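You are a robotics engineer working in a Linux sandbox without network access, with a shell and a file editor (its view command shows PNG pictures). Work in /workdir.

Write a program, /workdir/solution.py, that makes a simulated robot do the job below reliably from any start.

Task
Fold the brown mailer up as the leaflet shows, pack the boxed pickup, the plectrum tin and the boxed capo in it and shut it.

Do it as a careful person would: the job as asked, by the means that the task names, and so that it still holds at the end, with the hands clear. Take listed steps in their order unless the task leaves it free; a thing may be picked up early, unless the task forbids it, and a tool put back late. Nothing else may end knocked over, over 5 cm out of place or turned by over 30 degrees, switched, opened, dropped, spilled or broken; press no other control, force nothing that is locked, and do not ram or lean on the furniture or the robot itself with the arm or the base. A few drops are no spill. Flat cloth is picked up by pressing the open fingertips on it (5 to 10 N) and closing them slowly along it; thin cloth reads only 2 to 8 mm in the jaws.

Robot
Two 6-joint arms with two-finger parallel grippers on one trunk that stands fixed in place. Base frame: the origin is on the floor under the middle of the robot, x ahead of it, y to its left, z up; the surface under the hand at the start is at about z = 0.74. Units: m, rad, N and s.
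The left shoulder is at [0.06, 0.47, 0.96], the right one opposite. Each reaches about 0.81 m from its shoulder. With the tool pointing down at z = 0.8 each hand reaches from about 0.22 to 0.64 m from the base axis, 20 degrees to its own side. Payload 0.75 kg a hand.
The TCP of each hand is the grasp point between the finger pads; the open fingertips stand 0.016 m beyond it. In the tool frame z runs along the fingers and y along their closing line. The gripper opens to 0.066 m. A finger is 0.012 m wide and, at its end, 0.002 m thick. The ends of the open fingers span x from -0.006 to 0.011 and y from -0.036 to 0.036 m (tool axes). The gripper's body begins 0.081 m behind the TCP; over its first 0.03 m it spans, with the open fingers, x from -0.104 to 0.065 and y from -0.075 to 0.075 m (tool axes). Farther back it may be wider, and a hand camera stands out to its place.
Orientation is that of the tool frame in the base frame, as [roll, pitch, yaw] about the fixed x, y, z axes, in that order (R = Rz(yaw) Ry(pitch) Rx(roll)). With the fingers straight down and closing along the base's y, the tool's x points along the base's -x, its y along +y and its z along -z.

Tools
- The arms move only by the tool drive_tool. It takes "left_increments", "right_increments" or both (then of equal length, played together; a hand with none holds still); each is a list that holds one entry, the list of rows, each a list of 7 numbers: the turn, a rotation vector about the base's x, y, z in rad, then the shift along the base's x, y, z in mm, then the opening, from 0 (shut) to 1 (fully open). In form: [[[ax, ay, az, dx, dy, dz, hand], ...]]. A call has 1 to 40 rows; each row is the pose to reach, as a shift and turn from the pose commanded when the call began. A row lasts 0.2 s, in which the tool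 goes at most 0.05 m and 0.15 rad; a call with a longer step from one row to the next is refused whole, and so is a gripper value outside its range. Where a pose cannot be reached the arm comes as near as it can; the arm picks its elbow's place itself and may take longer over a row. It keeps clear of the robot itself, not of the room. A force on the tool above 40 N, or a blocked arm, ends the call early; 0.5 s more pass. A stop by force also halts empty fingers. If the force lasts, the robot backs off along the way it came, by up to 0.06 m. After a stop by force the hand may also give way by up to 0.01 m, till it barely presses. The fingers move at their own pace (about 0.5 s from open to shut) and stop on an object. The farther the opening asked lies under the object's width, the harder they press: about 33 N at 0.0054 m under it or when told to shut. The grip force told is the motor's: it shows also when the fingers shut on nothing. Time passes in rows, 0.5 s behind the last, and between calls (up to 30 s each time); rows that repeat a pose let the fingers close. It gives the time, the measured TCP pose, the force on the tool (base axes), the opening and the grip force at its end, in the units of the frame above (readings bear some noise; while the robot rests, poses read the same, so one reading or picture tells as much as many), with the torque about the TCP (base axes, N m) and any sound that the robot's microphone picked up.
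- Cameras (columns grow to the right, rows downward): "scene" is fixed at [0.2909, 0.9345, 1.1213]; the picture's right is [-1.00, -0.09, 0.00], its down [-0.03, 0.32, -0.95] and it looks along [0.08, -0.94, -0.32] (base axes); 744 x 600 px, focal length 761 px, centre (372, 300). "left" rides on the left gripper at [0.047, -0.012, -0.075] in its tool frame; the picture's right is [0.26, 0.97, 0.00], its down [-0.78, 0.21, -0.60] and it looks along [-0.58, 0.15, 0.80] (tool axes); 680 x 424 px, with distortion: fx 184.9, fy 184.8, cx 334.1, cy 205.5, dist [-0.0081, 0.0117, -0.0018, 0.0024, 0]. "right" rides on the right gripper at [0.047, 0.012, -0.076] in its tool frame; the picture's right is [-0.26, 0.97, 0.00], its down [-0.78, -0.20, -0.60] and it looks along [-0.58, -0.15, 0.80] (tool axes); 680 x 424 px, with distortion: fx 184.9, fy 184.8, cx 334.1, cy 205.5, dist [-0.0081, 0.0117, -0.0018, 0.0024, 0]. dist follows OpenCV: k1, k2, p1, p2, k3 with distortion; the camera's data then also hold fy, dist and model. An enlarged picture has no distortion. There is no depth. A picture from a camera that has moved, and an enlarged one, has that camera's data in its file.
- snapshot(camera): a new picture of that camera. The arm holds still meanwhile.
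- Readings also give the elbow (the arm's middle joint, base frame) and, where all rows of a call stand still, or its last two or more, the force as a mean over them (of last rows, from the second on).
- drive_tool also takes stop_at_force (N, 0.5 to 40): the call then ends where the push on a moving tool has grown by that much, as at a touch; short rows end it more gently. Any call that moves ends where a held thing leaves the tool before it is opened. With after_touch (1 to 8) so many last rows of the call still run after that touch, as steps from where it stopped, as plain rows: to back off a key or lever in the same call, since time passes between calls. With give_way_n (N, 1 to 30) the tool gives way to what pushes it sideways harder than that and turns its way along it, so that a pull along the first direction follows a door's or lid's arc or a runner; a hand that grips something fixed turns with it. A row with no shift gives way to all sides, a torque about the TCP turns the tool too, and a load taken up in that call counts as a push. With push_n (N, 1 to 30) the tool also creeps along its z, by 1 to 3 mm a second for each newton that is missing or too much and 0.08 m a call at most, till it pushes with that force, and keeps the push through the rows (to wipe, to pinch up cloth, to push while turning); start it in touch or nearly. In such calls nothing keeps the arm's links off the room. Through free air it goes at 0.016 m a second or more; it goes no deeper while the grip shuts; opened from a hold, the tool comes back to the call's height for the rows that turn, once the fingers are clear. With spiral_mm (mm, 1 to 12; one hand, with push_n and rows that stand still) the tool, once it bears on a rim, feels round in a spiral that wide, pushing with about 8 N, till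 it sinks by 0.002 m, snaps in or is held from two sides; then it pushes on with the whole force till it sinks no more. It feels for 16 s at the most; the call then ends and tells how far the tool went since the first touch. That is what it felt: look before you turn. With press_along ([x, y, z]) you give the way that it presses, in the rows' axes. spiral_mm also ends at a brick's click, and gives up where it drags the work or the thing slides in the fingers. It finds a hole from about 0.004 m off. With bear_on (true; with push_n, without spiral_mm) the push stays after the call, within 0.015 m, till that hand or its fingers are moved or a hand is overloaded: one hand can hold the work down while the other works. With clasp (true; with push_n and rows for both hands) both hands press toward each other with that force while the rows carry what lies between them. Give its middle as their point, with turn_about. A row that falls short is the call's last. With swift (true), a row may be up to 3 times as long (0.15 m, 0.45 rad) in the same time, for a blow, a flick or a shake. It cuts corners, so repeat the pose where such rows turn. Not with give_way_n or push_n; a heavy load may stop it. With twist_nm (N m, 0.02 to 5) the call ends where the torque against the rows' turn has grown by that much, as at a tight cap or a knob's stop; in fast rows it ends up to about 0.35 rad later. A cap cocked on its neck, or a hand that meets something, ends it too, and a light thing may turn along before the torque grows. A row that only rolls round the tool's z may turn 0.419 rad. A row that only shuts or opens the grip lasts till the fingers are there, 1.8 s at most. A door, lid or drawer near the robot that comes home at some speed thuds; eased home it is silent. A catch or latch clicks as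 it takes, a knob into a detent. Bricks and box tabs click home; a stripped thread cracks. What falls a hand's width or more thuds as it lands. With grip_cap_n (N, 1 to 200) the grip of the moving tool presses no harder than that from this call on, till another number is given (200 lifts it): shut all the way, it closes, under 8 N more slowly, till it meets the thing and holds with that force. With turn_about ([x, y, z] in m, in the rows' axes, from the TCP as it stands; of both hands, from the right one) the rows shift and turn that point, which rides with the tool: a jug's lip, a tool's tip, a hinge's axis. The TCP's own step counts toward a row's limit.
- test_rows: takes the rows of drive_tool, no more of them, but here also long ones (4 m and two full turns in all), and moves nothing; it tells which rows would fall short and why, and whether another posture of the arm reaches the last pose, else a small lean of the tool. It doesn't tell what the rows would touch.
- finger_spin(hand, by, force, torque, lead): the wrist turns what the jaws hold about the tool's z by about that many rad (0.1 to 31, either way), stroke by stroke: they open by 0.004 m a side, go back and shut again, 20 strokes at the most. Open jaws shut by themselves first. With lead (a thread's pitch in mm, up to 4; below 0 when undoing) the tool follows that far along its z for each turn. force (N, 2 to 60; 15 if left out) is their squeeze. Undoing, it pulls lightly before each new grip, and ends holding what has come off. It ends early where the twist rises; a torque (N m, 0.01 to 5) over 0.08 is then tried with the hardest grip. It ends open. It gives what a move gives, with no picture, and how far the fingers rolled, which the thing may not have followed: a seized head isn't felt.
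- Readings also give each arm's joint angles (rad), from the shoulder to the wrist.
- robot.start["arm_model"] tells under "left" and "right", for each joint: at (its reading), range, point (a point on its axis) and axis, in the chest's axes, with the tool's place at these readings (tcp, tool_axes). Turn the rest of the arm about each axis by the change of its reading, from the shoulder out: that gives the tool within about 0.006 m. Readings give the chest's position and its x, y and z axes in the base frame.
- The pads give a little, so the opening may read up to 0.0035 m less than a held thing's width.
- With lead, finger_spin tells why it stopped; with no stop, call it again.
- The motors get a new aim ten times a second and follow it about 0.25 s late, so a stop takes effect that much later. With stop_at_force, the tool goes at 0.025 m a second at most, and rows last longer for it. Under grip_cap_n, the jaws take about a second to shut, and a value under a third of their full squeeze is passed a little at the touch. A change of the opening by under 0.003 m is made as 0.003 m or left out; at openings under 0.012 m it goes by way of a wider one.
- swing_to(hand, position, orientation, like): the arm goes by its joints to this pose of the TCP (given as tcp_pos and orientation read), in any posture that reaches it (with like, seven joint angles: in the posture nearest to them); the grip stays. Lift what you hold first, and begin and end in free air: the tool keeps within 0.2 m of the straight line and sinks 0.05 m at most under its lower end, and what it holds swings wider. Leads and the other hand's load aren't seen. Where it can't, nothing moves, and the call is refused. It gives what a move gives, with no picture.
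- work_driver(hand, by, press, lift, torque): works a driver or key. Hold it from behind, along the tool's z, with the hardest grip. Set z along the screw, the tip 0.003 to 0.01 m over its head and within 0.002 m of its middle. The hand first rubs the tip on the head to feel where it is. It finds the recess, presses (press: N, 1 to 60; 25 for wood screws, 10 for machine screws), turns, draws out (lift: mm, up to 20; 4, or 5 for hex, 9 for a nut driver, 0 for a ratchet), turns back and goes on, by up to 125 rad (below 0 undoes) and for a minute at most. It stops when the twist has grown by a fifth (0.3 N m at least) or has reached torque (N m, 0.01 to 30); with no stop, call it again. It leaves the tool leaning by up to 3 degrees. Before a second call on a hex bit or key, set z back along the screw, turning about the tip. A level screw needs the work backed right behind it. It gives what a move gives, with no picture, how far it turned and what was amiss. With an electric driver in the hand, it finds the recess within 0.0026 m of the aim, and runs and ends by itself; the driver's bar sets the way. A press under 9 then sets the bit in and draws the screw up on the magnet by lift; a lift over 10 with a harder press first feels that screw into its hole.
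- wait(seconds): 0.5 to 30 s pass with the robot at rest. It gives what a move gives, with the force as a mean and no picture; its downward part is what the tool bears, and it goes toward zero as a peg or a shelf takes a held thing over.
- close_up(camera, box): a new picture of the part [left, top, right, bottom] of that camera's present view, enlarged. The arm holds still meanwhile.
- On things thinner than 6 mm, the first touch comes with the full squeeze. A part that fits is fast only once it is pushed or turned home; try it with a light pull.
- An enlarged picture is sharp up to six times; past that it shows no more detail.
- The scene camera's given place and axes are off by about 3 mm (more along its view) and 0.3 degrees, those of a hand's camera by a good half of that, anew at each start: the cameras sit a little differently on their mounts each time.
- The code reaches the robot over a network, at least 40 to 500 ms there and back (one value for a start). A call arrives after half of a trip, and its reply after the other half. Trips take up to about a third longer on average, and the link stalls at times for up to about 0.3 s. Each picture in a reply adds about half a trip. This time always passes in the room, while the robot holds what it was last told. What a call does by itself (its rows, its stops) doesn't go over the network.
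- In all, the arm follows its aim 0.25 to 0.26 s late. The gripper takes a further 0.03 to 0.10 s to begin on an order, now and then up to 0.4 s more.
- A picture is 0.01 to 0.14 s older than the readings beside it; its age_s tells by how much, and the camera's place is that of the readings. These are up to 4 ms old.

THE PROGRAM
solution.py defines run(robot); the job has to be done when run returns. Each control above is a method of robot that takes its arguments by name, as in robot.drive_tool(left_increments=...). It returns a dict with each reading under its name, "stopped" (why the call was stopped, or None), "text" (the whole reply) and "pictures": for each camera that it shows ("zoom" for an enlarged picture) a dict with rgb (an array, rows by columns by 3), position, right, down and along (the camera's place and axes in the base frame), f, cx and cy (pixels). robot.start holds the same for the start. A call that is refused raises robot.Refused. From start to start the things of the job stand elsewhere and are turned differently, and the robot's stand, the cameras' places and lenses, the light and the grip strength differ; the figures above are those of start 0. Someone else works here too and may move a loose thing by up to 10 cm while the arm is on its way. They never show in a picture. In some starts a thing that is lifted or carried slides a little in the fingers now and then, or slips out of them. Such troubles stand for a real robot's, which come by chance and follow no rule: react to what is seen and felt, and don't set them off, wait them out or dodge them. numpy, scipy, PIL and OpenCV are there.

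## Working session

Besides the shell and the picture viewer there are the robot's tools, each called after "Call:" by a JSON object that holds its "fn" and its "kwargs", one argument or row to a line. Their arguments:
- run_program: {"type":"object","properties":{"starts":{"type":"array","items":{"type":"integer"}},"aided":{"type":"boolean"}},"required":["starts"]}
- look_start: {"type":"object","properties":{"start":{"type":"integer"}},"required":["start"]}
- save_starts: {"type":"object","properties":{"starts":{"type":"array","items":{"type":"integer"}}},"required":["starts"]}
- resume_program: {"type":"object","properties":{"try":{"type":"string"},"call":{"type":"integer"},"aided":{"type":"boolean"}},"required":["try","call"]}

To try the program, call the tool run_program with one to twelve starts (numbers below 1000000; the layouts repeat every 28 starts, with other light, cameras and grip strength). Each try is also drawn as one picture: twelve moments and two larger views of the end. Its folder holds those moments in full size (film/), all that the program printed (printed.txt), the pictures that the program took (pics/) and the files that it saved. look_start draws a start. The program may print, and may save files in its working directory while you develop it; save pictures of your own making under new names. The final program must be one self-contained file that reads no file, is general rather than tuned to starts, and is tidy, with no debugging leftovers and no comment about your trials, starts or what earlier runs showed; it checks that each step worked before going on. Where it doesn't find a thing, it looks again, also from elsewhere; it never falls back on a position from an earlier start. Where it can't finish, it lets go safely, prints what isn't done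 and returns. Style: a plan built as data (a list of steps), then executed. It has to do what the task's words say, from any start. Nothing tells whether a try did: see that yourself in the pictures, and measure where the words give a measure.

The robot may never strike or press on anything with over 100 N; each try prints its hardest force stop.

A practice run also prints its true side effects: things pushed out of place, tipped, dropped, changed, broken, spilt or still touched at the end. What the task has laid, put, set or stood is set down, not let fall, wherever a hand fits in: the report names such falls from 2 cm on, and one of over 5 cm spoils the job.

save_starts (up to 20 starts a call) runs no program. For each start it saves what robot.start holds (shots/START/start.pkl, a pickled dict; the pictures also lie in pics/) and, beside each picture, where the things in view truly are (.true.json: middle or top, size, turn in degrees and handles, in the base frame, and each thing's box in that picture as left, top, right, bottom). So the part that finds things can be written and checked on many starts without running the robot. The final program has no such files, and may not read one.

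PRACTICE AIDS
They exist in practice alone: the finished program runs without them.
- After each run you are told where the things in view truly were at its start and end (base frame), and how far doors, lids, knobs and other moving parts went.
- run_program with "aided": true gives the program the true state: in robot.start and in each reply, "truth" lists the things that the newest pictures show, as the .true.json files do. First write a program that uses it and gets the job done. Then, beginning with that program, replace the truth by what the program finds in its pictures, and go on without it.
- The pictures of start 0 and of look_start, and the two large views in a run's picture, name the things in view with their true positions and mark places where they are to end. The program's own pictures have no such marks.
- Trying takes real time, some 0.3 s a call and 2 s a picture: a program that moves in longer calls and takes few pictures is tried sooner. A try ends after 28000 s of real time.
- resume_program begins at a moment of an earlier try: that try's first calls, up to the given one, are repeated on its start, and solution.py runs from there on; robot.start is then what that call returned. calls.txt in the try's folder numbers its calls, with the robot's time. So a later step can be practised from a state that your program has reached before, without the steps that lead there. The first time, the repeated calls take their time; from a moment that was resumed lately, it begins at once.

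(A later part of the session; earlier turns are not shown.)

```bash
cd /workdir; cat src/g_stroke.py src/h_fold.py src/i_pack.py
```

```text
# ------------------------------------------------------------------ strokes

# One moment of a stroke: the hand's way point, the mailer as it should then be, and whether
# the stroke pauses there for something else to happen.
Moment = namedtuple("Moment", "way mailer pause", defaults=(False,))
Choice = namedtuple("Choice", "score name stroke start swept")
HALF_ROLL = np.diag([-1.0, -1.0, 1.0])
SLACK = 6  # by so much the balls around an arm may overlap what they are kept from
STIFF = 335  # nearer than this to its shoulder, an arm is too stiff to press gently


def at(mailer, place, rot, gap=0.0, finger=0, force=(0, 0, 0)):
    """A moment with the fingertips, or that of one finger, at a place; all in the mailer's axes."""
    rot = mailer.rot @ rot
    pos = mailer.point(*place) - rot[:, 1] * finger * gap / 2
    return Moment(Way(pos, rot, gap, mailer.rot @ vec(*force)), mailer)


def grip(mailer, panel, u, v, heading, gap=0.0, force=(0, 0, 0), back=0.0):
    """A moment with the jaws about a panel; the hand lies towards a heading on the flat blank."""
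    axes = mailer.axes(panel)
    z = -axes @ vec(cosd(heading), sind(heading), 0)
    rot = np.stack([np.cross(axes[:, 2], z), axes[:, 2], z], axis=1)
    return Moment(Way(mailer.on(panel, u, v) - z * back, rot, gap, mailer.rot @ vec(*force)), mailer)


def slowly(moments, speed=25.0):
    return [moment._replace(way=moment.way._replace(speed=speed)) for moment in moments]


def stay(moment, seconds=0.8):
    return moment._replace(way=moment.way._replace(stay=seconds))


def pause(moment):
    return moment._replace(pause=True)


def rate(arm, stroke, bent, others, around, spared):
    """A stroke with the room (mm) that an arm has all along it, or None if there is none."""
    postures = []
    for moment in stroke:
        q = arm.solve(moment.way, bent)
        if q is None or (postures and np.abs(q - postures[-1]).max() > 1.3):
            return None
        postures.append(q)
    postures, swept = np.array(postures), []
    worst = 120 * min((postures - arm.limits[0]).min(), (arm.limits[1] - postures).min(),
                      (postures[:, 2].min() - arm.crook - 0.13) * 0.6,
                      (np.abs(postures[:, 4]).min() - 0.2) * 0.6)
    for q, moment in zip(postures, stroke):
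        spheres = balls(arm, q, moment.way.gap)
        panels = panel_blocks(moment.mailer)
        below = stack(FURNITURE[:1] + panels)
        worst = min(worst, from_blocks(spheres, around).min(), from_balls(spheres, others).min(),
                    from_blocks(spheres[2 * len(FINGER_BALLS):], below).min() + 3,
                    *(from_blocks(spheres, stack([panels[NAMES.index(name)]])).min() - 6
                      for name in spared))
        if worst < -SLACK:
            return None
        swept.append(spheres)
    return Choice(worst, arm.name, stroke, postures[0], np.array(swept))


def choices(job, name, strokes, others=None, handled=(), spared=(), enough=14):
    """The strokes that an arm has room for, best first; earlier ones are preferred.

    It may come near the things that it handles; even its fingers keep off the spared panels.
    """
    others = job.standing(OTHER[name]) if others is None else others
    around = stack(FURNITURE[1:] + [job.things[key] for key in job.things if key not in handled])
    found = []
    for rank, stroke in enumerate(strokes):
        rolled = [moment._replace(way=moment.way._replace(rot=moment.way.rot @ HALF_ROLL))
                  for moment in stroke]
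        for option, bent in itertools.product((stroke, rolled), (1, -1)):
            choice = rate(job.arms[name], option, bent, others, around, spared)
            if choice:
                twist = abs(choice.start[5]) / 3 + max(abs(choice.start[3]) - 2, 0) + 3 * (1 - bent)
                found.append(choice._replace(score=min(choice.score, 15) - 0.3 * rank - twist))
        if found and max(choice.score for choice in found) > enough - 0.3 * rank:
            break
    return sorted(found, key=lambda choice: -choice.score)


def best_choice(job, name, strokes, **wishes):
    for choice in choices(job, name, strokes, **wishes):
        return choice
    raise Failed(f"no room for the {name} hand")


def pairs(job, strokes, spared=()):
    """Strokes for both hands that leave them room when they pass each moment together, best first."""
    found = []
    for pair in itertools.product(*(
            choices(job, name, strokes[name], job.parked(OTHER[name]), (), spared, 99)[:12]
            for name in SIDES)):
        apart = min(from_balls(*spheres).min() for spheres in zip(pair[0].swept, pair[1].swept))
        if apart > -SLACK:
            found.append((min(apart, 15) + sum(choice.score for choice in pair), pair))
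    return [pair for _, pair in sorted(found, key=lambda entry: -entry[0])]


def best_pair(job, strokes):
    for pair in pairs(job, strokes):
        return pair
    raise Failed("no room for both hands")


def best_hold(job, name, options, tasks, spared):
    """The way of holding the mailer that leaves the other hand most room for its coming strokes."""
    works = [choices(job, OTHER[name], strokes, job.parked(name), enough=99) for strokes in tasks]
    best = Choice(-99, *[None] * 4)
    for rank, option in enumerate(options if all(works) else []):
        for hold in choices(job, name, [option], spared=spared):
            score = min(hold.score + 6, 15)
            for task in works:
                apart = [from_balls(hold.swept[-1], np.concatenate(work.swept)).min()
                         for work in task]
                score = min(score, max(min(work.score + 6, room) if room > -SLACK else -99
                                       for work, room in zip(task, apart)))
            best = max(best, hold._replace(score=score - 0.03 * rank), key=lambda one: one.score)
        if best.score > 13:
            break
    if best.stroke is None:
        raise Failed(f"no room for the {name} hand to hold the mailer")
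    return best


class Stroke:
    """A chosen stroke under way; making one takes the hand to its first moment."""

    def __init__(self, job, choice):
        self.job, self.name, self.moments = job, choice.name, choice.stroke[1:]
        job.travel(choice.name, choice.start, choice.stroke[0].way.gap)
        job.rig.trim(choice.name)
        job.confirm(choice.name)

    def phase(self):
        """Take the moments up to the next pause."""
        end = next((i + 1 for i, moment in enumerate(self.moments) if moment.pause), None)
        phase, self.moments = self.moments[:end], self.moments[end:] if end else []
        return phase

    def go(self):
        carry_on(self.job, self.name, self.phase())
        return self


def carry_on(job, name, moments):
    """Follow moments of a stroke; if the other hand holds the mailer, it braces against them."""
    other = job.arms[OTHER[name]]
    stations = {name: job.arms[name].cartesian([moment.way for moment in moments])}
    if other.way.force[2] < 0 and job.holding[other.name]:
        yielding = rot_z(other.goal[0])[:, 1]
        stations[other.name] = [
            (other.goal, other.way._replace(
                force=UP * other.way.force[2] - 0.75 * yielding * (yielding @ way.force)))
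            for _, way in stations[name]]
    job.rig.play(stations)
    job.mailer = moments[-1].mailer


def perform(job, name, strokes, **wishes):
    """Make the best of some strokes, up to its first pause."""
    return Stroke(job, best_choice(job, name, strokes, **wishes)).go()


def in_step(job, pair):
    """The hands make their strokes, passing each moment together; at a pause they catch up."""
    strokes = [Stroke(job, choice) for choice in pair]
    while strokes[0].moments:
        stations = {stroke.name: [] for stroke in strokes}
        for moments in zip(*[stroke.phase() for stroke in strokes]):
            legs = [(job.arms[name], [moment.way], part[-1] if part else None)
                    for (name, part), moment in zip(stations.items(), moments)]
            count = max(len(arm.cartesian(ways, start)) for arm, ways, start in legs)
            for arm, ways, start in legs:
                stations[arm.name] += arm.cartesian(ways, start, count)
        job.rig.play(stations)
        job.mailer = moments[0].mailer
        if moments[0].pause:
            catch_up(job, *SIDES)


def catch_up(job, *names):
    """Aim beyond the goal by as much as the soft arms have fallen short of it along the table."""
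    stations = {}
    for arm in (job.arms[name] for name in names):
        lag = (arm.way.pos - arm.tip()[0]) * vec(1, 1, 0)
        lag *= 12 / max(np.linalg.norm(lag), 12)
        stations[arm.name] = arm.cartesian([arm.way._replace(pos=arm.way.pos + lag)], least=5)
    job.rig.play(stations, rest=2)


def let_go(job, name):
    """Ease off, open jaws that are pinching, and draw the hand back along its fingers."""
    if job.holding[name]:
        arm = job.arms[name]
        way = arm.way._replace(force=np.zeros(3))
        opened = way if job.holding[name] == "table" else way._replace(gap=max(way.gap, 36.0))
        job.holding[name] = None
        for back in (-way.rot[:, 2] * 45, UP * 45, UP * 0):
            with suppress(Failed):
                job.rig.follow(name, way, opened, opened._replace(pos=way.pos + back), rest=0)
                break
    job.park(name)
# ------------------------------------------------------------------ strokes that hold and move

def anchors(m, name, places, press, later):
    """Ways to press the mailer down at one of some places, while it takes some later shapes."""
    for (u, v), lean, turn, across in itertools.product(
            places, (30, 42, 15, 52), (0, -25, 25, -50, 50), (1, 0)):
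        azimuth = bearing(shoulder_of(name) - m.point(u, v, 0)) - m["yaw"] + turn
        rot = attitude(azimuth, lean, azimuth + 90 * across)
        level = CARD + 5 * sind(lean) * across
        moments = [at(m, (u, v, level + height), rot, 24.0 * across, force=-UP * force)
                   for height, force in ((25, 0), (0, 0), (0, press))]
        yield moments[:2] + [pause(moments[2])] + [Moment(moments[2].way, shape) for shape in later]


def blank_drag(name, shapes, u, v, lean):
    """Press on the flat blank, and draw it through some places."""
    points = [shape.point(u, v, CARD + 5 * sind(lean) - 1) for shape in shapes]
    azimuth = bearing(shoulder_of(name) - np.mean(points, axis=0))
    rot = attitude(azimuth, lean, azimuth + 90)
    pull = unit(points[-1] - points[0] + UP * 1e-6) * 1.8 - UP * 6
    return ([Moment(Way(points[0] + UP * rise, rot, 0.0, -UP * press), shapes[0])
             for rise, press in ((35, 0), (0, 0), (0, 6))]
            + [Moment(Way(point, rot, 0.0, pull), shape) for point, shape in zip(points, shapes)]
            + [Moment(Way(points[-1], rot, 0.0, pull, stay=0.8), shapes[-1], True)]
            + [Moment(Way(points[-1] + UP * rise, rot), shapes[-1]) for rise in (0, 35)])


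def board_push(m, board, onward, distance, lean):
    """Open fingertips push on the middle of an edge of the board."""
    rot = attitude(bearing(onward), lean, bearing(onward) + 90)
    edge = vec(*board.centre[:2], TABLE + 3.5) - onward * (np.abs(onward @ board.rot) @ board.half)
    return [Moment(Way(edge + onward * (along - 6) + UP * rise, rot, JAWS, onward * push), m)
            for along, rise, push in ((-14, 50, 0), (-14, 0, 0), (0, 0, 0), (distance / 8, 0, 1.2),
                                      (distance, 0, 1.2), (distance - 14, 0, 0),
                                      (distance - 14, 50, 0))]


def wall_top(m, side, v, slant, place):
    """Pinch the front wall from its top edge, set it upright at a place and press it down."""
    def moment(share, gap=0.0, back=0.0, press=0.0):
        shape = m.moved(place, share).but({"front": m["front"] + share * (90 - m["front"])})
        return grip(shape, "front", -100, v * SIDES[side], SIDES[side] * (180 - slant), gap,
                    -UP * press, back)

    return [moment(0, 40, 62), moment(0, 40), pause(moment(0)), moment(0.5), moment(1),
            moment(1, press=8)]


def wall_side(m, side, u, tilt, place):
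    """Pinch a finished side wall from above, draw the mailer to a place and press it down."""
    def moment(share, height=42.0, gap=0.0, press=0.0):
        return at(m.moved(place, share), (u, 94.8 * SIDES[side], height),
                  about_v(-tilt) @ attitude(0, 0, 90), gap, force=-UP * press)

    return [moment(0, 88, 34), moment(0, 42, 34), moment(0), moment(0.5), pause(moment(1)),
            moment(1, press=8)]


def back_stop(m, side, lean, azimuth):
    """Shut fingers stand on the table behind the back wall, so that the mailer cannot slide."""
    s = SIDES[side]
    return slowly([at(m, (69 + away, 68 * s, height), attitude(azimuth * s, lean, azimuth * s),
                      force=-UP * press) for away, height, press
                   in ((20, 30, 0), (12, 9, 0), (0, 7, 0), (0, 0, 0), (0, 0, 10))], 30)


# ------------------------------------------------------------------ strokes that fold the box

RELAXING = 30.0  # seconds for which a crease is held, so that it springs back less


def ear_lift(m, wall, side, lean, push):
    """A fingertip pushes on the edge of an ear that lies flat, and takes it up by friction."""
    s, ear = SIDES[side], f"{side} {wall} ear"
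    u = 82 if wall == "back" else -82

    def moment(angle, outside, rise, share, press=0.0):
        turn = about_w(90 * s)
        rot = turn @ about_v(6 - 0.3 * angle) @ attitude(90, lean * s, 0)
        radial, onward = vec(cosd(angle), 0, sind(angle)), vec(-sind(angle), 0, cosd(angle))
        place = 56.4 * radial + vec(outside, 0, rise + 5 * sind(abs(lean)))
        force = onward * min(angle / 11, 1.3) * (share > 0) - radial * push * share - UP * press
        return at(m.but({ear: angle}), vec(u, 94.8 * s, 0) + turn @ place, rot, 56.0, 1, turn @ force)

    return ([moment(0, 5, 25, 0), moment(0, 5, 6, 0), moment(0, 5, 0, 0, 3),
             stay(moment(0, -1, 0, 1, 3)), stay(moment(0, -1, 0, 1))]
            + slowly([moment(angle, -1 - angle / 15, 0, 1) for angle in (5, 12, 24, 36, 48)])
            + [stay(moment(48, -4.2, 0, 1), 0.6), moment(34, -3, 0, 0.6), moment(22, -2, 0, 0),
               moment(22, 9, 0, 0), moment(22, 9, 20, 0)])


def ear_raise(m, wall, side, slant, peak, bend):
    """Pinch an ear that stands a little off the table, and raise its wall by it."""
    s, ear, out = SIDES[side], f"{side} {wall} ear", 1 if wall == "back" else -1
    heading = np.degrees(np.arctan2(s * cosd(slant), out * sind(slant)))

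    def moment(angle):
        lifting = np.interp(angle, (0, 15, 30, 50), (0, 4, 2.5, 2.5))
        shape = m.but({wall: angle, ear: np.interp(angle, (0, peak), (45, bend))})
        return grip(shape, ear, 106 * out, 120 * s, heading,
                    force=lifting * vec(-out * sind(angle), 0, cosd(angle)))

    held = moment(m[wall]).way
    lower = vec(*held.pos[:2], max(TABLE + 6 + 5 * abs(held.rot[2, 0]),
                                   m.on(ear, 106 * out, 120 * s)[2] - 14))
    return ([Moment(Way(lower + held.rot[:, 1] * 17 + m.rot[:, 1] * s * away + UP * rise,
                        held.rot, 34.0), m) for away, rise in ((42, 25), (42, 2), (8, 0))]
            + [moment(angle) for angle in np.linspace(m[wall], peak, 5)])


def wing_over(m, side, slant, place):
    """Pinch a wing, draw the blank to a place by it, and fold the back wall far over."""
    s, peak = SIDES[side], 150

    def moment(shape, angle, lid=0.0, gap=0.0, back=0.0, press=0.0):
        return grip(shape.but({"back": angle, "lid": lid}), side + " wing", 210, 118 * s,
                    s * (90 - slant), gap, -UP * press, back)

    end, start, lid = m.moved(np.add(place, (9, -5, 0))), m["back"], m["lid"]
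    beyond, there = (end.moved(end.point(u, 0, 0)[:2]) for u in (-7, -30))
    over = [moment(beyond.moved(there.point(0, 0, 0)[:2], share), angle, bent, press=press)
            for share, angle, bent, press in ((0.4, 80, 7, 0), (0.8, 98, 8, 0), (1, 116, 6, 2),
                                              (1, 134, 3, 3), (1, peak, 0, 4))]
    return ([moment(m, start, lid, 45, 55), moment(m, start, lid, 45), pause(moment(m, start, lid)),
             moment(m, 62), moment(beyond, 62), *over[:-1], pause(over[-1]),
             pause(moment(there, peak, 0, JAWS)), pause(moment(there, peak, 0, press=2))]
            + [moment(there, angle) for angle in (134, 114, 98)]
            + [moment(end, 98), moment(end, 96, 0, 45), moment(end, 92, 0, 45, 55)])


def wall_press(m, lean, azimuth, closing):
    """Shut fingers press the back wall further over, where it lies nearly flat already."""
    def moment(angle, rise=0.0, press=0.0):
        shape = m.but({"back": angle, "lid": 0.0})
        return at(shape, shape.local(shape.on("back", 131, 15, -3.5)) + UP * rise,
                  attitude(azimuth, lean, closing), force=-UP * press)

    start = m["back"]
    return [moment(start, 45), pause(moment(start, 0, 2)),
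            *slowly([stay(moment(161, 0, 3.5), RELAXING), pause(moment(start, 0, 2))], 30),
            moment(start, 45)]


def ear_in(m, wall, side, azimuths, lean, height, standoff):
    """Shut fingers push an ear round the end of its standing wall, and beyond its place."""
    s, ear, out, peak = SIDES[side], f"{side} {wall} ear", 1 if wall == "back" else -1, 135

    def moment(angle, spare=0.0, reach=44.0, rise=0.0, load=0.0):
        shape = m.but({ear: angle})
        azimuth = s * np.interp(angle, (0, peak), azimuths) + m["yaw"]
        pos = shape.on(ear, out * (61.5 + height), s * (94.8 + reach), -standoff - spare)
        return Moment(Way(pos + UP * rise, attitude(azimuth, lean, azimuth + 90), 0.0,
                          shape.axes(ear)[:, 2] * load), shape)

    start, rest = min(m[ear], 40) - 6, 0.6 * peak
    return ([moment(start, 8, 85, 25), moment(start, 8, 80), moment(start, 5)]
            + [moment(angle, load=1.3) for angle in np.linspace(start + 15, peak, 7)]
            + [stay(moment(peak, load=1.3), RELAXING)]
            + [moment(angle, load=0.5) for angle in np.linspace(peak, rest, 4)[1:]]
            + [moment(rest, 14), moment(rest, 40, rise=35)])


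def flap_roll(m, side, u, tilt, spin):
    """Raise a side flap, roll it over the ears and squeeze it flat, first high up and then low.

    One finger takes a flat flap from under its tip; the other takes one that is half rolled.
    """
    s = SIDES[side]
    outer, top, inner = (f"{side} {name}" for name in ("outer", "top", "inner"))

    def moment(angles, reach, lean, gap=0.0, load=0.0, rise=0.0):
        shape = m.but(dict(zip((outer, top, inner), angles)))
        if angles[0] > 60:
            shape = shape.but({f"{side} {wall} ear": 90 for wall in ("front", "back")})
        tip = shape.on(inner, u, s * (176.3 + reach), -2.5) + UP * rise
        rot = (about_v(-tilt) @ attitude(90 * s, lean, 90)
               @ about_w(np.interp(angles[0], (30, 90), (spin, 0))))
        return at(shape, m.local(tip), rot, gap, -s, shape.axes(inner)[:, 2] @ m.rot * load)

    def astride(height, lean, gap=0.0):
        return at(moment((90, 90, 90), 0, 0).mailer, (u, s * min(94.7, 99.5 - gap / 2), height),
                  about_v(-tilt) @ attitude(90 * s, lean, 90), gap)

    def outside(angle, spare=0.0, back=0.0, load=0.0):
        shape = m.but({outer: angle})
        rot = (about_v(-tilt) @ attitude(90 * s, np.interp(angle, (48, 88), (34, 14)), 90)
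               @ about_w(np.interp(angle, (48, 88), (spin / 6, 0))))
        tip = m.local(shape.on(outer, u, s * 152, -2.5 - spare)) - rot[:, 2] * back
        return at(shape, tip, rot, JAWS, s, shape.axes(outer)[:, 2] @ m.rot * load)

    if half_rolled(m, side):
        start = np.clip(m[outer], 48, 85)
        raising = ([outside(start, 8, 50), outside(start, 8)]
                   + [outside(angle, load=1.5) for angle in np.linspace(start, 88, 4)])
    else:
        raising = [moment((0, 0, 0), 91, 44, rise=45), pause(moment((0, 0, 0), 91, 44, rise=19)),
                   pause(moment((0, 0, 0), 50, 44, rise=19)), moment((16, 3, 3), 48, 44, load=0.8),
                   *(moment((angle, 6, 6), 48, lean, load=1)
                     for angle, lean in ((30, 44), (45, 40), (60, 36), (75, 31), (90, 26))),
                   moment((91, 25, 13), 46, 12, 30, 2.5), moment((91, 50, 13), 44, 4, 66, 2.8),
                   moment((91, 77, 13), 43, 0, 66, 3)]
    return raising + [stay(moment((91, 90, 30), 42, 0, 66, 2.5))] + slowly(
        [moment((91, 90, 52), 41, 0, 44, 2), moment((91, 90, 68), 39, 0, 30, 1), astride(38, 0, 25),
         astride(17, -4, 31), astride(16, -5), stay(astride(16, 4), 0.4)])


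def half_rolled(m, side):
    return m[side + " top"] + m[side + " inner"] > 55
# ------------------------------------------------------------------ strokes that pack and shut

GRASP = about_v(-16) @ attitude(0, 0, -90)
GRIP_HEIGHT = 5.5


def packing(m, block, v, turn, via):
    """Take a thing across its width, carry it low and set it down in the mailer.

    The hand turns by an angle at a place on its way, and near a side wall it leans inwards.
    """
    def held(share):
        return m.rot @ about_w((share - 1) * turn) @ about_u(share * 12 * np.sign(v))

    width, rot, back = 2 * block.half[1], held(1) @ GRASP, held(1) @ UP
    grasp = block.centre + held(0) @ vec(-4, 0, GRIP_HEIGHT - block.half[2])
    down = m.point(-1, v, CARD + block.half[1] * abs(held(1)[2, 1])) + back * GRIP_HEIGHT
    above = down + back * 84
    lifted, midway, beside = grasp + UP * 28, m.point(*via, 42), m.point(-20, -150, 42)
    if m.local(grasp)[1] > -140:
        lifted[2] = midway[2] = beside[2] = above[2]
    return ([Moment(Way(grasp + UP * 55, held(0) @ GRASP, width + 20), m),
             Moment(Way(grasp, held(0) @ GRASP, width + 20), m, True),
             Moment(Way(grasp, held(0) @ GRASP, speed=100, stay=1.2), m, True)]
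            + [Moment(Way(pos, held(share) @ GRASP, speed=70), m) for pos, share in zip(
                [lifted, *[midway] * 8, *np.linspace(midway, beside, 4)[1:]],
                [0, *np.linspace(0, 0.85, 8), 0.9, 0.95, 1])]
            + [Moment(Way(vec(*beside[:2], above[2]), rot, speed=70), m),
               Moment(Way(above, rot, speed=70), m, True), Moment(Way(down + back * 8, rot), m),
               Moment(Way(down, rot, 0.0, -UP * 2, 20, 0.4), m),
               Moment(Way(down, rot, width + 7, speed=100), m),
               Moment(Way(down + back * 30, rot, width + 7), m),
               Moment(Way(above + back * 10 - m.rot[:, 0] * 10, rot, width + 7), m)])


def tuck_fold(m, side, slant):
    """Pinch the tuck flap from its side, and turn it in while the lid stays where it is."""
    s, start, peak, rest = SIDES[side], m["tuck"], 118, 56

    def moment(angle, gap=0.0, back=0.0):
        return grip(m.but({"tuck": angle}), "tuck", 283, 56 * s, s * (90 - slant), gap, back=back)

    return ([moment(start, 40, 50), moment(start, 40)]
            + [moment(angle) for angle in np.linspace(start, peak, 5)]
            + [moment((peak + rest) / 2), moment(rest), moment(rest, 26), moment(rest, 26, 50)])


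def wings_fold(m, side, slant):
    """For either hand: pinch a wing and turn it in, in turn with the other hand.

    The lid leans back meanwhile, so that the wings pass over the side walls.
    """
    def moment(right, left, lid, gap=0.0, back=0.0):
        shape = m.but({"right wing": right, "left wing": left, "lid": lid})
        return grip(shape, side + " wing", 200, 119 * SIDES[side], SIDES[side] * slant, gap,
                    back=back)

    right, left, lid = m["right wing"], m["left wing"], m["lid"]
    return ([moment(right, left, lid, 40, 55), moment(right, left, lid, 40), moment(right, left, lid)]
            + [moment(angle, left, -6) for angle in (*np.linspace(right, 100, 5)[1:], 75, 50)]
            + [moment(50, angle, -6) for angle in (*np.linspace(left, 100, 5)[1:], 75)]
            + [moment(50, 50, 0), moment(50, 50, 0, 26), moment(50, 50, 0, 26, 55)])


def wings_squeeze(m, side, slant):
    """For either hand: roll a wing on, squeeze it flat against the lid and bend the lid by it."""
    s, wing = SIDES[side], side + " wing"

    def moment(angle, gap, load=0.0, lid=m["lid"], back=0.0):
        shape = m.but({"right wing": angle, "left wing": angle, "lid": lid})
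        rot = grip(shape, "lid", 0, 0, s * (90 - slant)).way.rot
        tip = shape.on(wing, 200, 125 * s, -3 if gap else 1.5) - rot[:, 2] * back
        return Moment(Way(tip - rot[:, 1] * gap / 2, rot, gap, shape.axes(wing)[:, 2] * load), shape)

    start = min(m["right wing"], m["left wing"], 60) - 8
    return ([moment(start, 60, back=40), moment(start, 60), moment(72, 66, 1.2), moment(97, 66, 2.7),
             moment(120, 50, 3), moment(140, 36, 2), moment(156, 24, 1)]
            + slowly([moment(174, 0, lid=lid) for lid in np.linspace(m["lid"], 68, 4)]
                     + [moment(152, 26, lid=54), moment(122, 44, lid=40)], 70)
            + [moment(90, 52, lid=32), moment(90, 52, lid=32, back=45)])


def lid_shut(m, v, lean):
    """Open jaws take the edge between lid and tuck flap, lead the flap in and press the lid home."""
    def moment(lid, tuck, on_lid=0.0, on_tuck=0.0, free=0.0, rise=0.0):
        shape = m.but({"lid": lid, "tuck": tuck})
        rear = shape.on("lid", 217, v, -2.5)
        span = (1 - free) * (rear - shape.on("tuck", 290, v, -2.5)) + free * JAWS * m.rot[:, 0]
        y, x, gap = unit(span), m.rot[:, 1], min(np.linalg.norm(span), JAWS)
        rot = np.stack([x, y, np.cross(x, y)], axis=1) @ about_v(lean)
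        force = shape.axes("lid")[:, 2] * on_lid + shape.axes("tuck")[:, 2] * on_tuck
        return Moment(Way(rear - y * gap / 2 + UP * rise, rot, gap, force, 25), shape)

    lid, tuck = np.clip(m["lid"], 40, 50), m["tuck"]
    return [moment(lid, tuck, rise=45), moment(lid, tuck), moment(50, tuck + 8, 0.5, 0.4),
            moment(51, 80, 0.4, 1.6), moment(52, 100, 0.6, 2.8),
            stay(moment(52, 120, 1.0, 4.0)), moment(60, 120, 1.4, 4.0), moment(67, 116, 1.8, 3.6),
            moment(69, 108, 3, free=0.5), moment(72, 108, 3, free=1), moment(80, 100, 4, free=1),
            moment(90, 90, 5, free=1), stay(moment(91, 90, 10, free=1), 3),
            moment(90, 90, free=1), moment(90, 90, free=1, rise=45)]
```

```bash
cd /workdir; cat src/k_plan.py dev/x.py
```

```text
# ------------------------------------------------------------------ the steps of the job

# Places (x, y, yaw) for the mailer at which both arms have room for a stage of the work.
CREASING_PLACE = (315, 100, 0)
FOLDING_PLACE = (405, 100, 0)
PACKING_PLACE = (345, 10, 0)
SHUTTING_PLACE = (370, 100, 0)
BOARD_LINE = -156  # the work needs the table to the left of this y
SLOTS = {"pickup": -50, "tin": 50, "capo": 0}


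def within(job, limits):
    return all(low <= job.mailer[name] <= high for name, (low, high) in limits.items())


def corners(block):
    return block.centre + (block.half * list(itertools.product((1, -1), repeat=3))) @ block.rot.T


def push_board(job, onward, distance):
    perform(job, "right", [board_push(job.mailer, job.things["board"], onward, distance, lean)
                           for lean in (0, 7, -8, -20, -35, 14, 20)], handled=job.things)
    job.things = {name: block._replace(centre=block.centre + onward * distance)
                  for name, block in job.things.items()}
    job.find_goods()


def board_is_clear(job):
    return job.packed == set(SLOTS) or corners(job.things["board"])[:, 1].max() < BOARD_LINE


def clear_board(job):
    """Push the board to the right, square to one of its edges."""
    board, options = job.things["board"], []
    for onward in np.concatenate([board.rot.T[:2], -board.rot.T[:2]]):
        if onward[1] < -0.3:
            distance = (BOARD_LINE - 12 - corners(board)[:, 1].max()) / onward[1]
            x = corners(board)[:, 0] + onward[0] * distance
            options.append((distance + 3 * max(185 - x.min(), x.max() - 660, 0), distance, onward))
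    _, distance, onward = min(options, key=lambda option: option[0])
    push_board(job, onward, distance)


def board_is_home(job):
    return np.linalg.norm(job.things["board"].centre - job.board_home) < 25


def return_board(job):
    board = job.things["board"]
    way = (job.board_home - board.centre) @ board.rot
    axis = np.abs(way[:2]).argmax()
    push_board(job, board.rot[:, axis] * np.sign(way[axis]), abs(way[axis]))


def working_place(job):
    """Where the unfinished mailer should lie, and how far off that it may be."""
    if job.mailer["back"] < 70:
        return CREASING_PLACE, (14, 14, 6)
    return FOLDING_PLACE, (15, 18, 7)


def blank_is_square(job):
    place, slack = working_place(job)
    return bool(job.locked) or np.all(np.abs(np.subtract(job.mailer.place, place)) < slack)


def square_blank(job):
    """Press on the blank with both hands, and slide it as far as they can to its place."""
    m = job.mailer
    for name in SIDES:
        let_go(job, name)
    places = {"right": [(0, -135), (0, -205), (0, -55), (190, -115)],
              "left": [(0, 135), (0, 55), (0, 205), (190, 40), (0, 0)]}
    for reach in (1, 0.6, 0.3):
        shapes = [m.moved(working_place(job)[0], share) for share in np.linspace(0, reach, 5)]
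        strokes = {name: [
            blank_drag(name, shapes, u, v, lean) for u, v in places[name] for lean in (20, 8, 32, 45)
            if panel_at(u, v) not in m.raised()
            and min(job.arms[name].radius(shape.point(u, v, 0)) for shape in shapes) > STIFF]
            for name in SIDES}
        for pair in pairs(job, strokes, m.raised()):
            in_step(job, pair)
            return job.inspect()
    raise Failed("the blank is out of reach")


def anchor(job, name, places, *tasks):
    """Press the mailer on the table while the other hand works on it."""
    for hand in SIDES:
        let_go(job, hand)
    shapes = [moment.mailer for strokes in tasks for moment in strokes[0][::-3]]
    perform_hold(job, name, "table", anchors(job.mailer, name, places, 15, shapes), tasks)
    job.arms[name].sliding *= 0.3


def perform_hold(job, name, what, options, tasks, spared=()):
    stroke = Stroke(job, best_hold(job, name, options, tasks, spared)).go()
    job.holding[name] = what
    return stroke


def raise_wall(job, wall):
    """Lift a wall by its left ear, and keep it up."""
    ear, (peak, slants, bends, places) = f"left {wall} ear", {
        "back": (80, (25, 32, 18), (20, 30), [(40, 0), (40, -30), (25, -30)]),
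        "front": (65, (20, 30, 10), (35, 25), [(-45, 0), (-45, -30), (-45, 20)])}[wall]

    def lifts(push):
        return [ear_lift(job.mailer, wall, "left", lean, push) for lean in (0, 10, -10)]

    def raises(m):
        return [ear_raise(m, wall, "left", slant, peak, bend) for slant in slants for bend in bends]

    def ear_is_up():
        return job.mailer.on(ear, *PANELS[ear].outline.mean(axis=0))[2] > TABLE + 7

    anchor(job, "right", places, lifts(8), raises(job.mailer.but({ear: 22})))
    for push in (8, 9.5, 6.5):
        if not ear_is_up():
            perform(job, "left", lifts(push))
            job.inspect(ear)
    if not ear_is_up():
        raise Failed(f"the {ear} stayed on the table")
    perform(job, "left", raises(job.mailer))
    job.holding["left"] = "ear"
    let_go(job, "right")
    job.inspect(wall, ear)
    if job.mailer[wall] < peak - 25:
        raise Failed(f"the {wall} wall did not come up")


def fold_back_wall(job):
    """Fold the back wall so far over that it springs back to upright."""
    if job.mailer["back"] < 35:
        raise_wall(job, "back")
    over = perform(job, "right", [wing_over(job.mailer, "right", slant, (*FOLDING_PLACE[:2], yaw))
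                                  for yaw in (0, 6) for slant in (20, 30, 10)])
    job.holding["right"] = "wing"
    let_go(job, "left")
    over.go()
    press = perform(job, "left", [wall_press(job.mailer, lean, azimuth, closing) for lean in (15, 30)
                                  for azimuth in (90, 135) for closing in (0, 90)])
    for stroke in (over, press, over, press):
        stroke.go()
    job.park("left")
    over.go()
    job.holding["right"] = None
    job.mailer = job.mailer.but({"left back ear": -40, "right back ear": -40})
    job.inspect("back", "left back ear", "right back ear")


def fold_back_ear(job, side):
    strokes = [ear_in(job.mailer, "back", side, azimuths, lean, height, 6)
               for lean, height in ((50, 12), (56, 18))
               for azimuths in ((100, 120), (85, 120), (115, 125), (115, 135), (100, 135))]
    anchor(job, OTHER[side], [(-25, -20 * SIDES[side]), (-25, -50 * SIDES[side])], strokes)
    perform(job, side, strokes)
    let_go(job, OTHER[side])
    job.inspect("left back ear", "right back ear")


def front_ears(m, side):
    return [ear_in(m.but({"front": 90}), "front", side, (azimuth, azimuth), lean, 40, 10)
            for lean in (12, 25) for azimuth in (90, 135, 180, 45)]


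def flaps(m, side):
    return [flap_roll(m.but({"front": 90}), side, u, tilt, spin)
            for u, tilt in ((-5, 5), (-10, 10)) for spin in (0, 180, -180)]


def hold_front(job, name, *tasks):
    """Have a hand hold the front wall upright; tasks make the strokes that the other is to do."""
    if job.holding[name] == "front wall":
        return
    if job.mailer["front"] < 42:
        raise_wall(job, "front")
        hold_front(job, "right", front_ears)
        return hold_front(job, name, *tasks)
    stroke = perform_hold(job, name, "front wall",
                          [wall_top(job.mailer, name, v, slant, FOLDING_PLACE)
                           for slant in (25, 35, 45, 15) for v in (15, 30, 0, 50, 65)],
                          [task(job.mailer.moved(FOLDING_PLACE), OTHER[name]) for task in tasks],
                          [name + " front ear"])
    let_go(job, OTHER[name])
    stroke.go()
    job.inspect("front", "left front ear", "right front ear")


def fold_front_ear(job, side):
    if OTHER[side] in job.locked:
        hold_side(job, OTHER[side], PACKING_PLACE, front_ears)
    else:
        hold_front(job, OTHER[side], front_ears, *([flaps] if side == "right" else []))
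    perform(job, side, front_ears(job.mailer, side))
    job.inspect(f"{side} front ear")


def hold_side(job, name, place, task):
    """Have a hand draw the mailer to a place by its side wall, and hold it there."""
    if job.holding[name] != "side wall":
        let_go(job, OTHER[name])
        stroke = perform_hold(job, name, "side wall",
                              [wall_side(job.mailer, name, u, tilt, place)
                               for u, tilt in ((-10, 25), (-20, 15), (0, 35), (-25, 25))],
                              [task(job.mailer.moved(place), OTHER[name])])
        job.rig.trim(name)
        stroke.go()
        job.inspect()


def heave(job, name, rise):
    """The hand that holds the mailer lifts it, or sets it down again."""
    way = job.arms[name].way._replace(force=np.zeros(3))
    moved = way._replace(pos=way.pos + UP * rise, stay=0.6)
    job.rig.follow(name, way._replace(stay=0.6), moved, moved._replace(force=UP * 8 * min(np.sign(rise), 0)))


def seat_tabs(job, name, clicks):
    """From a low squeeze on a rolled wall, push its tabs down into their slots till they click."""
    arm, rig = job.arms[name], job.rig
    low = arm.way._replace(stay=0.0)
    high = low._replace(pos=low.pos + UP * 30)
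    top = low._replace(pos=low.pos + UP * 58)
    for _ in range(2):
        if arm.gap > 11.5:
            rig.follow(name, low._replace(gap=24.0), low._replace(stay=1.0))
    for cap, force in ((8, 20), (11, 24)):
        if rig.clicks < clicks + 2:
            rig.follow(name, low._replace(gap=14.0), high._replace(gap=15.0))
            rig.cap = cap
            rig.follow(name, high._replace(stay=1.0),
                       *(Way(high.pos - UP * depth, high.rot, 0.0, -UP * force * share, 12)
                         for depth, share in ((2, 0.6), (6, 0.95), (12, 1))), rest=3)
            low = low._replace(pos=vec(*low.pos[:2], arm.tip()[0][2]))
            rig.follow(name, low)
            rig.cap = FULL_GRIP
    above = top._replace(pos=top.pos + UP * 14)
    rig.follow(name, low._replace(gap=16.0), above._replace(gap=18.0), above)
    for push in (17, 25):
        if rig.clicks < clicks + 2:
            rig.trim(name)
            rig.follow(name, top, top._replace(force=-UP * push, stay=0.8), top, above)


def roll_flap(job, side):
    """Roll a side flap over the ears; the other hand lifts the mailer to let a finger under it."""
    holder, clicks = OTHER[side], job.rig.clicks
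    if holder in job.locked:
        hold_side(job, holder, PACKING_PLACE, flaps)
    else:
        hold_front(job, holder, flaps)
    flat = not half_rolled(job.mailer, side)
    stroke = perform(job, side, flaps(job.mailer, side))
    for rise in (51, -51) if flat else ():
        heave(job, holder, rise)
        stroke.go()
    seat_tabs(job, side, clicks)
    if job.rig.clicks >= clicks + 2:
        job.locked.add(side)
        let_go(job, holder)
    job.inspect(*(f"{side} {name}" for name in ("outer", "top", "inner")))


def pack(job, name):
    job.find_goods()
    block, arm = job.things[name], job.arms["right"]
    turns = (job.mailer["yaw"] - bearing(block.rot[:, 0])) % 180 + vec(0, -180, 180, -360)
    vias = sorted(itertools.product((-60, 10, 80, 150, 210), (-200, -260, -320)),
                  key=lambda via: np.linalg.norm(job.mailer.point(*via, 0) - block.centre))
    stroke = perform(job, "right", [packing(job.mailer, block, SLOTS[name], turn, via)
                                    for turn in sorted(turns, key=abs) for via in vias],
                     handled=[name, "board"])
    job.rig.cap, job.rig.laden = 12, True
    stroke.go()
    if abs(arm.gap - 2 * block.half[1]) > 5:
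        raise Failed(f"the {name} is not in the jaws")
    del job.things[name]
    stroke.go()
    job.rig.trim("right")
    stroke.go()
    job.rig.cap, job.rig.laden = FULL_GRIP, False
    job.packed.add(name)
    job.inspect()


def tucks(m, side):
    return [tuck_fold(m, side, slant) for slant in (25, 35, 15)]


def fold_tuck(job):
    hold_side(job, "left", SHUTTING_PLACE, tucks)
    perform(job, "right", tucks(job.mailer, "right"))
    let_go(job, "left")
    job.inspect("tuck", "lid")


def fold_wings(job):
    in_step(job, best_pair(job, {side: [wings_fold(job.mailer, side, slant)
                                         for slant in (45, 55, 35)] for side in SIDES}))
    job.inspect("left wing", "right wing", "lid")


def squeeze_wings(job):
    in_step(job, best_pair(job, {side: [wings_squeeze(job.mailer, side, slant)
                                         for slant in (30, 20, 40, 10)] for side in SIDES}))
    job.inspect("left wing", "right wing", "lid", "tuck")


def shut_lid(job):
    strokes = [lid_shut(job.mailer, v, lean) for v in (-55, -45) for lean in (0, -15, 15, -30)]
    perform_hold(job, "right", "table", [back_stop(job.mailer, "right", lean, azimuth)
                                         for lean in (42, 35) for azimuth in (72, 80)], [strokes])
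    perform(job, "left", strokes)
    let_go(job, "right")
    job.inspect("lid", "tuck")


Step = namedtuple("Step", "title action check")


def make_plan():
    def step(title, action, check, *arguments):
        return Step(title, lambda job: action(job, *arguments), lambda job: check(job, *arguments))

    def fold(title, action, limits, unless, *arguments):
        """A step that is done when creases are within limits, or when they no longer matter."""
        return Step(title, lambda job: action(job, *arguments),
                    lambda job: unless(job, *arguments) or within(job, limits))

    def wings(low, high):
        return {f"{side} wing": (low, high) for side in SIDES}

    def locked(job, side="right"):
        return side in job.locked

    def shut(job):
        return within(job, {"lid": (78, 100)})

    return [
        step("find the mailer", survey, lambda job: job.calibrated),
        step("find the goods", find_goods, lambda job: job.board_home is not None),
        step("push the board aside", clear_board, board_is_clear),
        step("lay the blank square", square_blank, blank_is_square),
        fold("fold the back wall up", fold_back_wall, {"back": (75, 110)}, locked),
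        *(fold(f"turn the {side} back ear in", fold_back_ear, {f"{side} back ear": (66, 120)},
               locked, side) for side in SIDES),
        *(fold(f"fold the front wall up and its {side} ear in", fold_front_ear,
               {f"{side} front ear": (66, 120)}, locked, side) for side in SIDES),
        *(step(f"roll the {side} side wall over", roll_flap, locked, side)
          for side in ("right", "left")),
        *(step(f"pack the {name}", pack, lambda job, name: name in job.packed, name)
          for name in SLOTS),
        fold("bend the tuck flap", fold_tuck, {"tuck": (42, 110)}, shut),
        fold("bend the wings", fold_wings, wings(40, 120), shut),
        fold("turn the wings in", squeeze_wings, {**wings(80, 120), "lid": (20, 100)}, shut),
        fold("shut the lid", shut_lid, {"lid": (85, 100), "tuck": (80, 110)}, lambda job: False),
        step("put the board back", return_board, board_is_home),
    ]


def find_goods(job):
    job.find_goods()
    job.board_home = job.things["board"].centre


def recover(job):
    """Let go of everything, get both hands clear, and look at the mailer afresh."""
    job.rig.cap, job.rig.laden, job.doubtful = FULL_GRIP, False, CREASES
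    for name in sorted(SIDES, key=lambda name: bool(job.holding[name])):
        if np.abs(job.arms[name].goal - PARKED).max() > 0.01:
            job.holding[name] = job.holding[name] or "something"
        with suppress(Failed):
            let_go(job, name)
        job.rig.swing(name, PARKED)
    if job.calibrated:
        job.inspect(*CREASES)


def execute(job, plan):
    """Always carry out the first step that is not done, till none is left or one keeps failing."""
    tries, upset = Counter(), False
    while True:
        step = next((step for step in plan if not step.check(job)), None)
        if step is None or tries[step] == 5:
            return step
        try:
            if upset:
                upset = False
                recover(job)
            else:
                tries[step] += 1
                step.action(job)
        except (Failed, job.robot.Refused) as trouble:
            print(f"{step.title}: {trouble}")
            tries[None] += 1
            upset = tries[None] < 12
CONFIRM = True
def experiment(job):
    aided(); watched('seat_tabs', lambda side, c: [side + ' ' + k for k in ('outer', 'top', 'inner')] + ['front', 'back']); run_plan(job)
```

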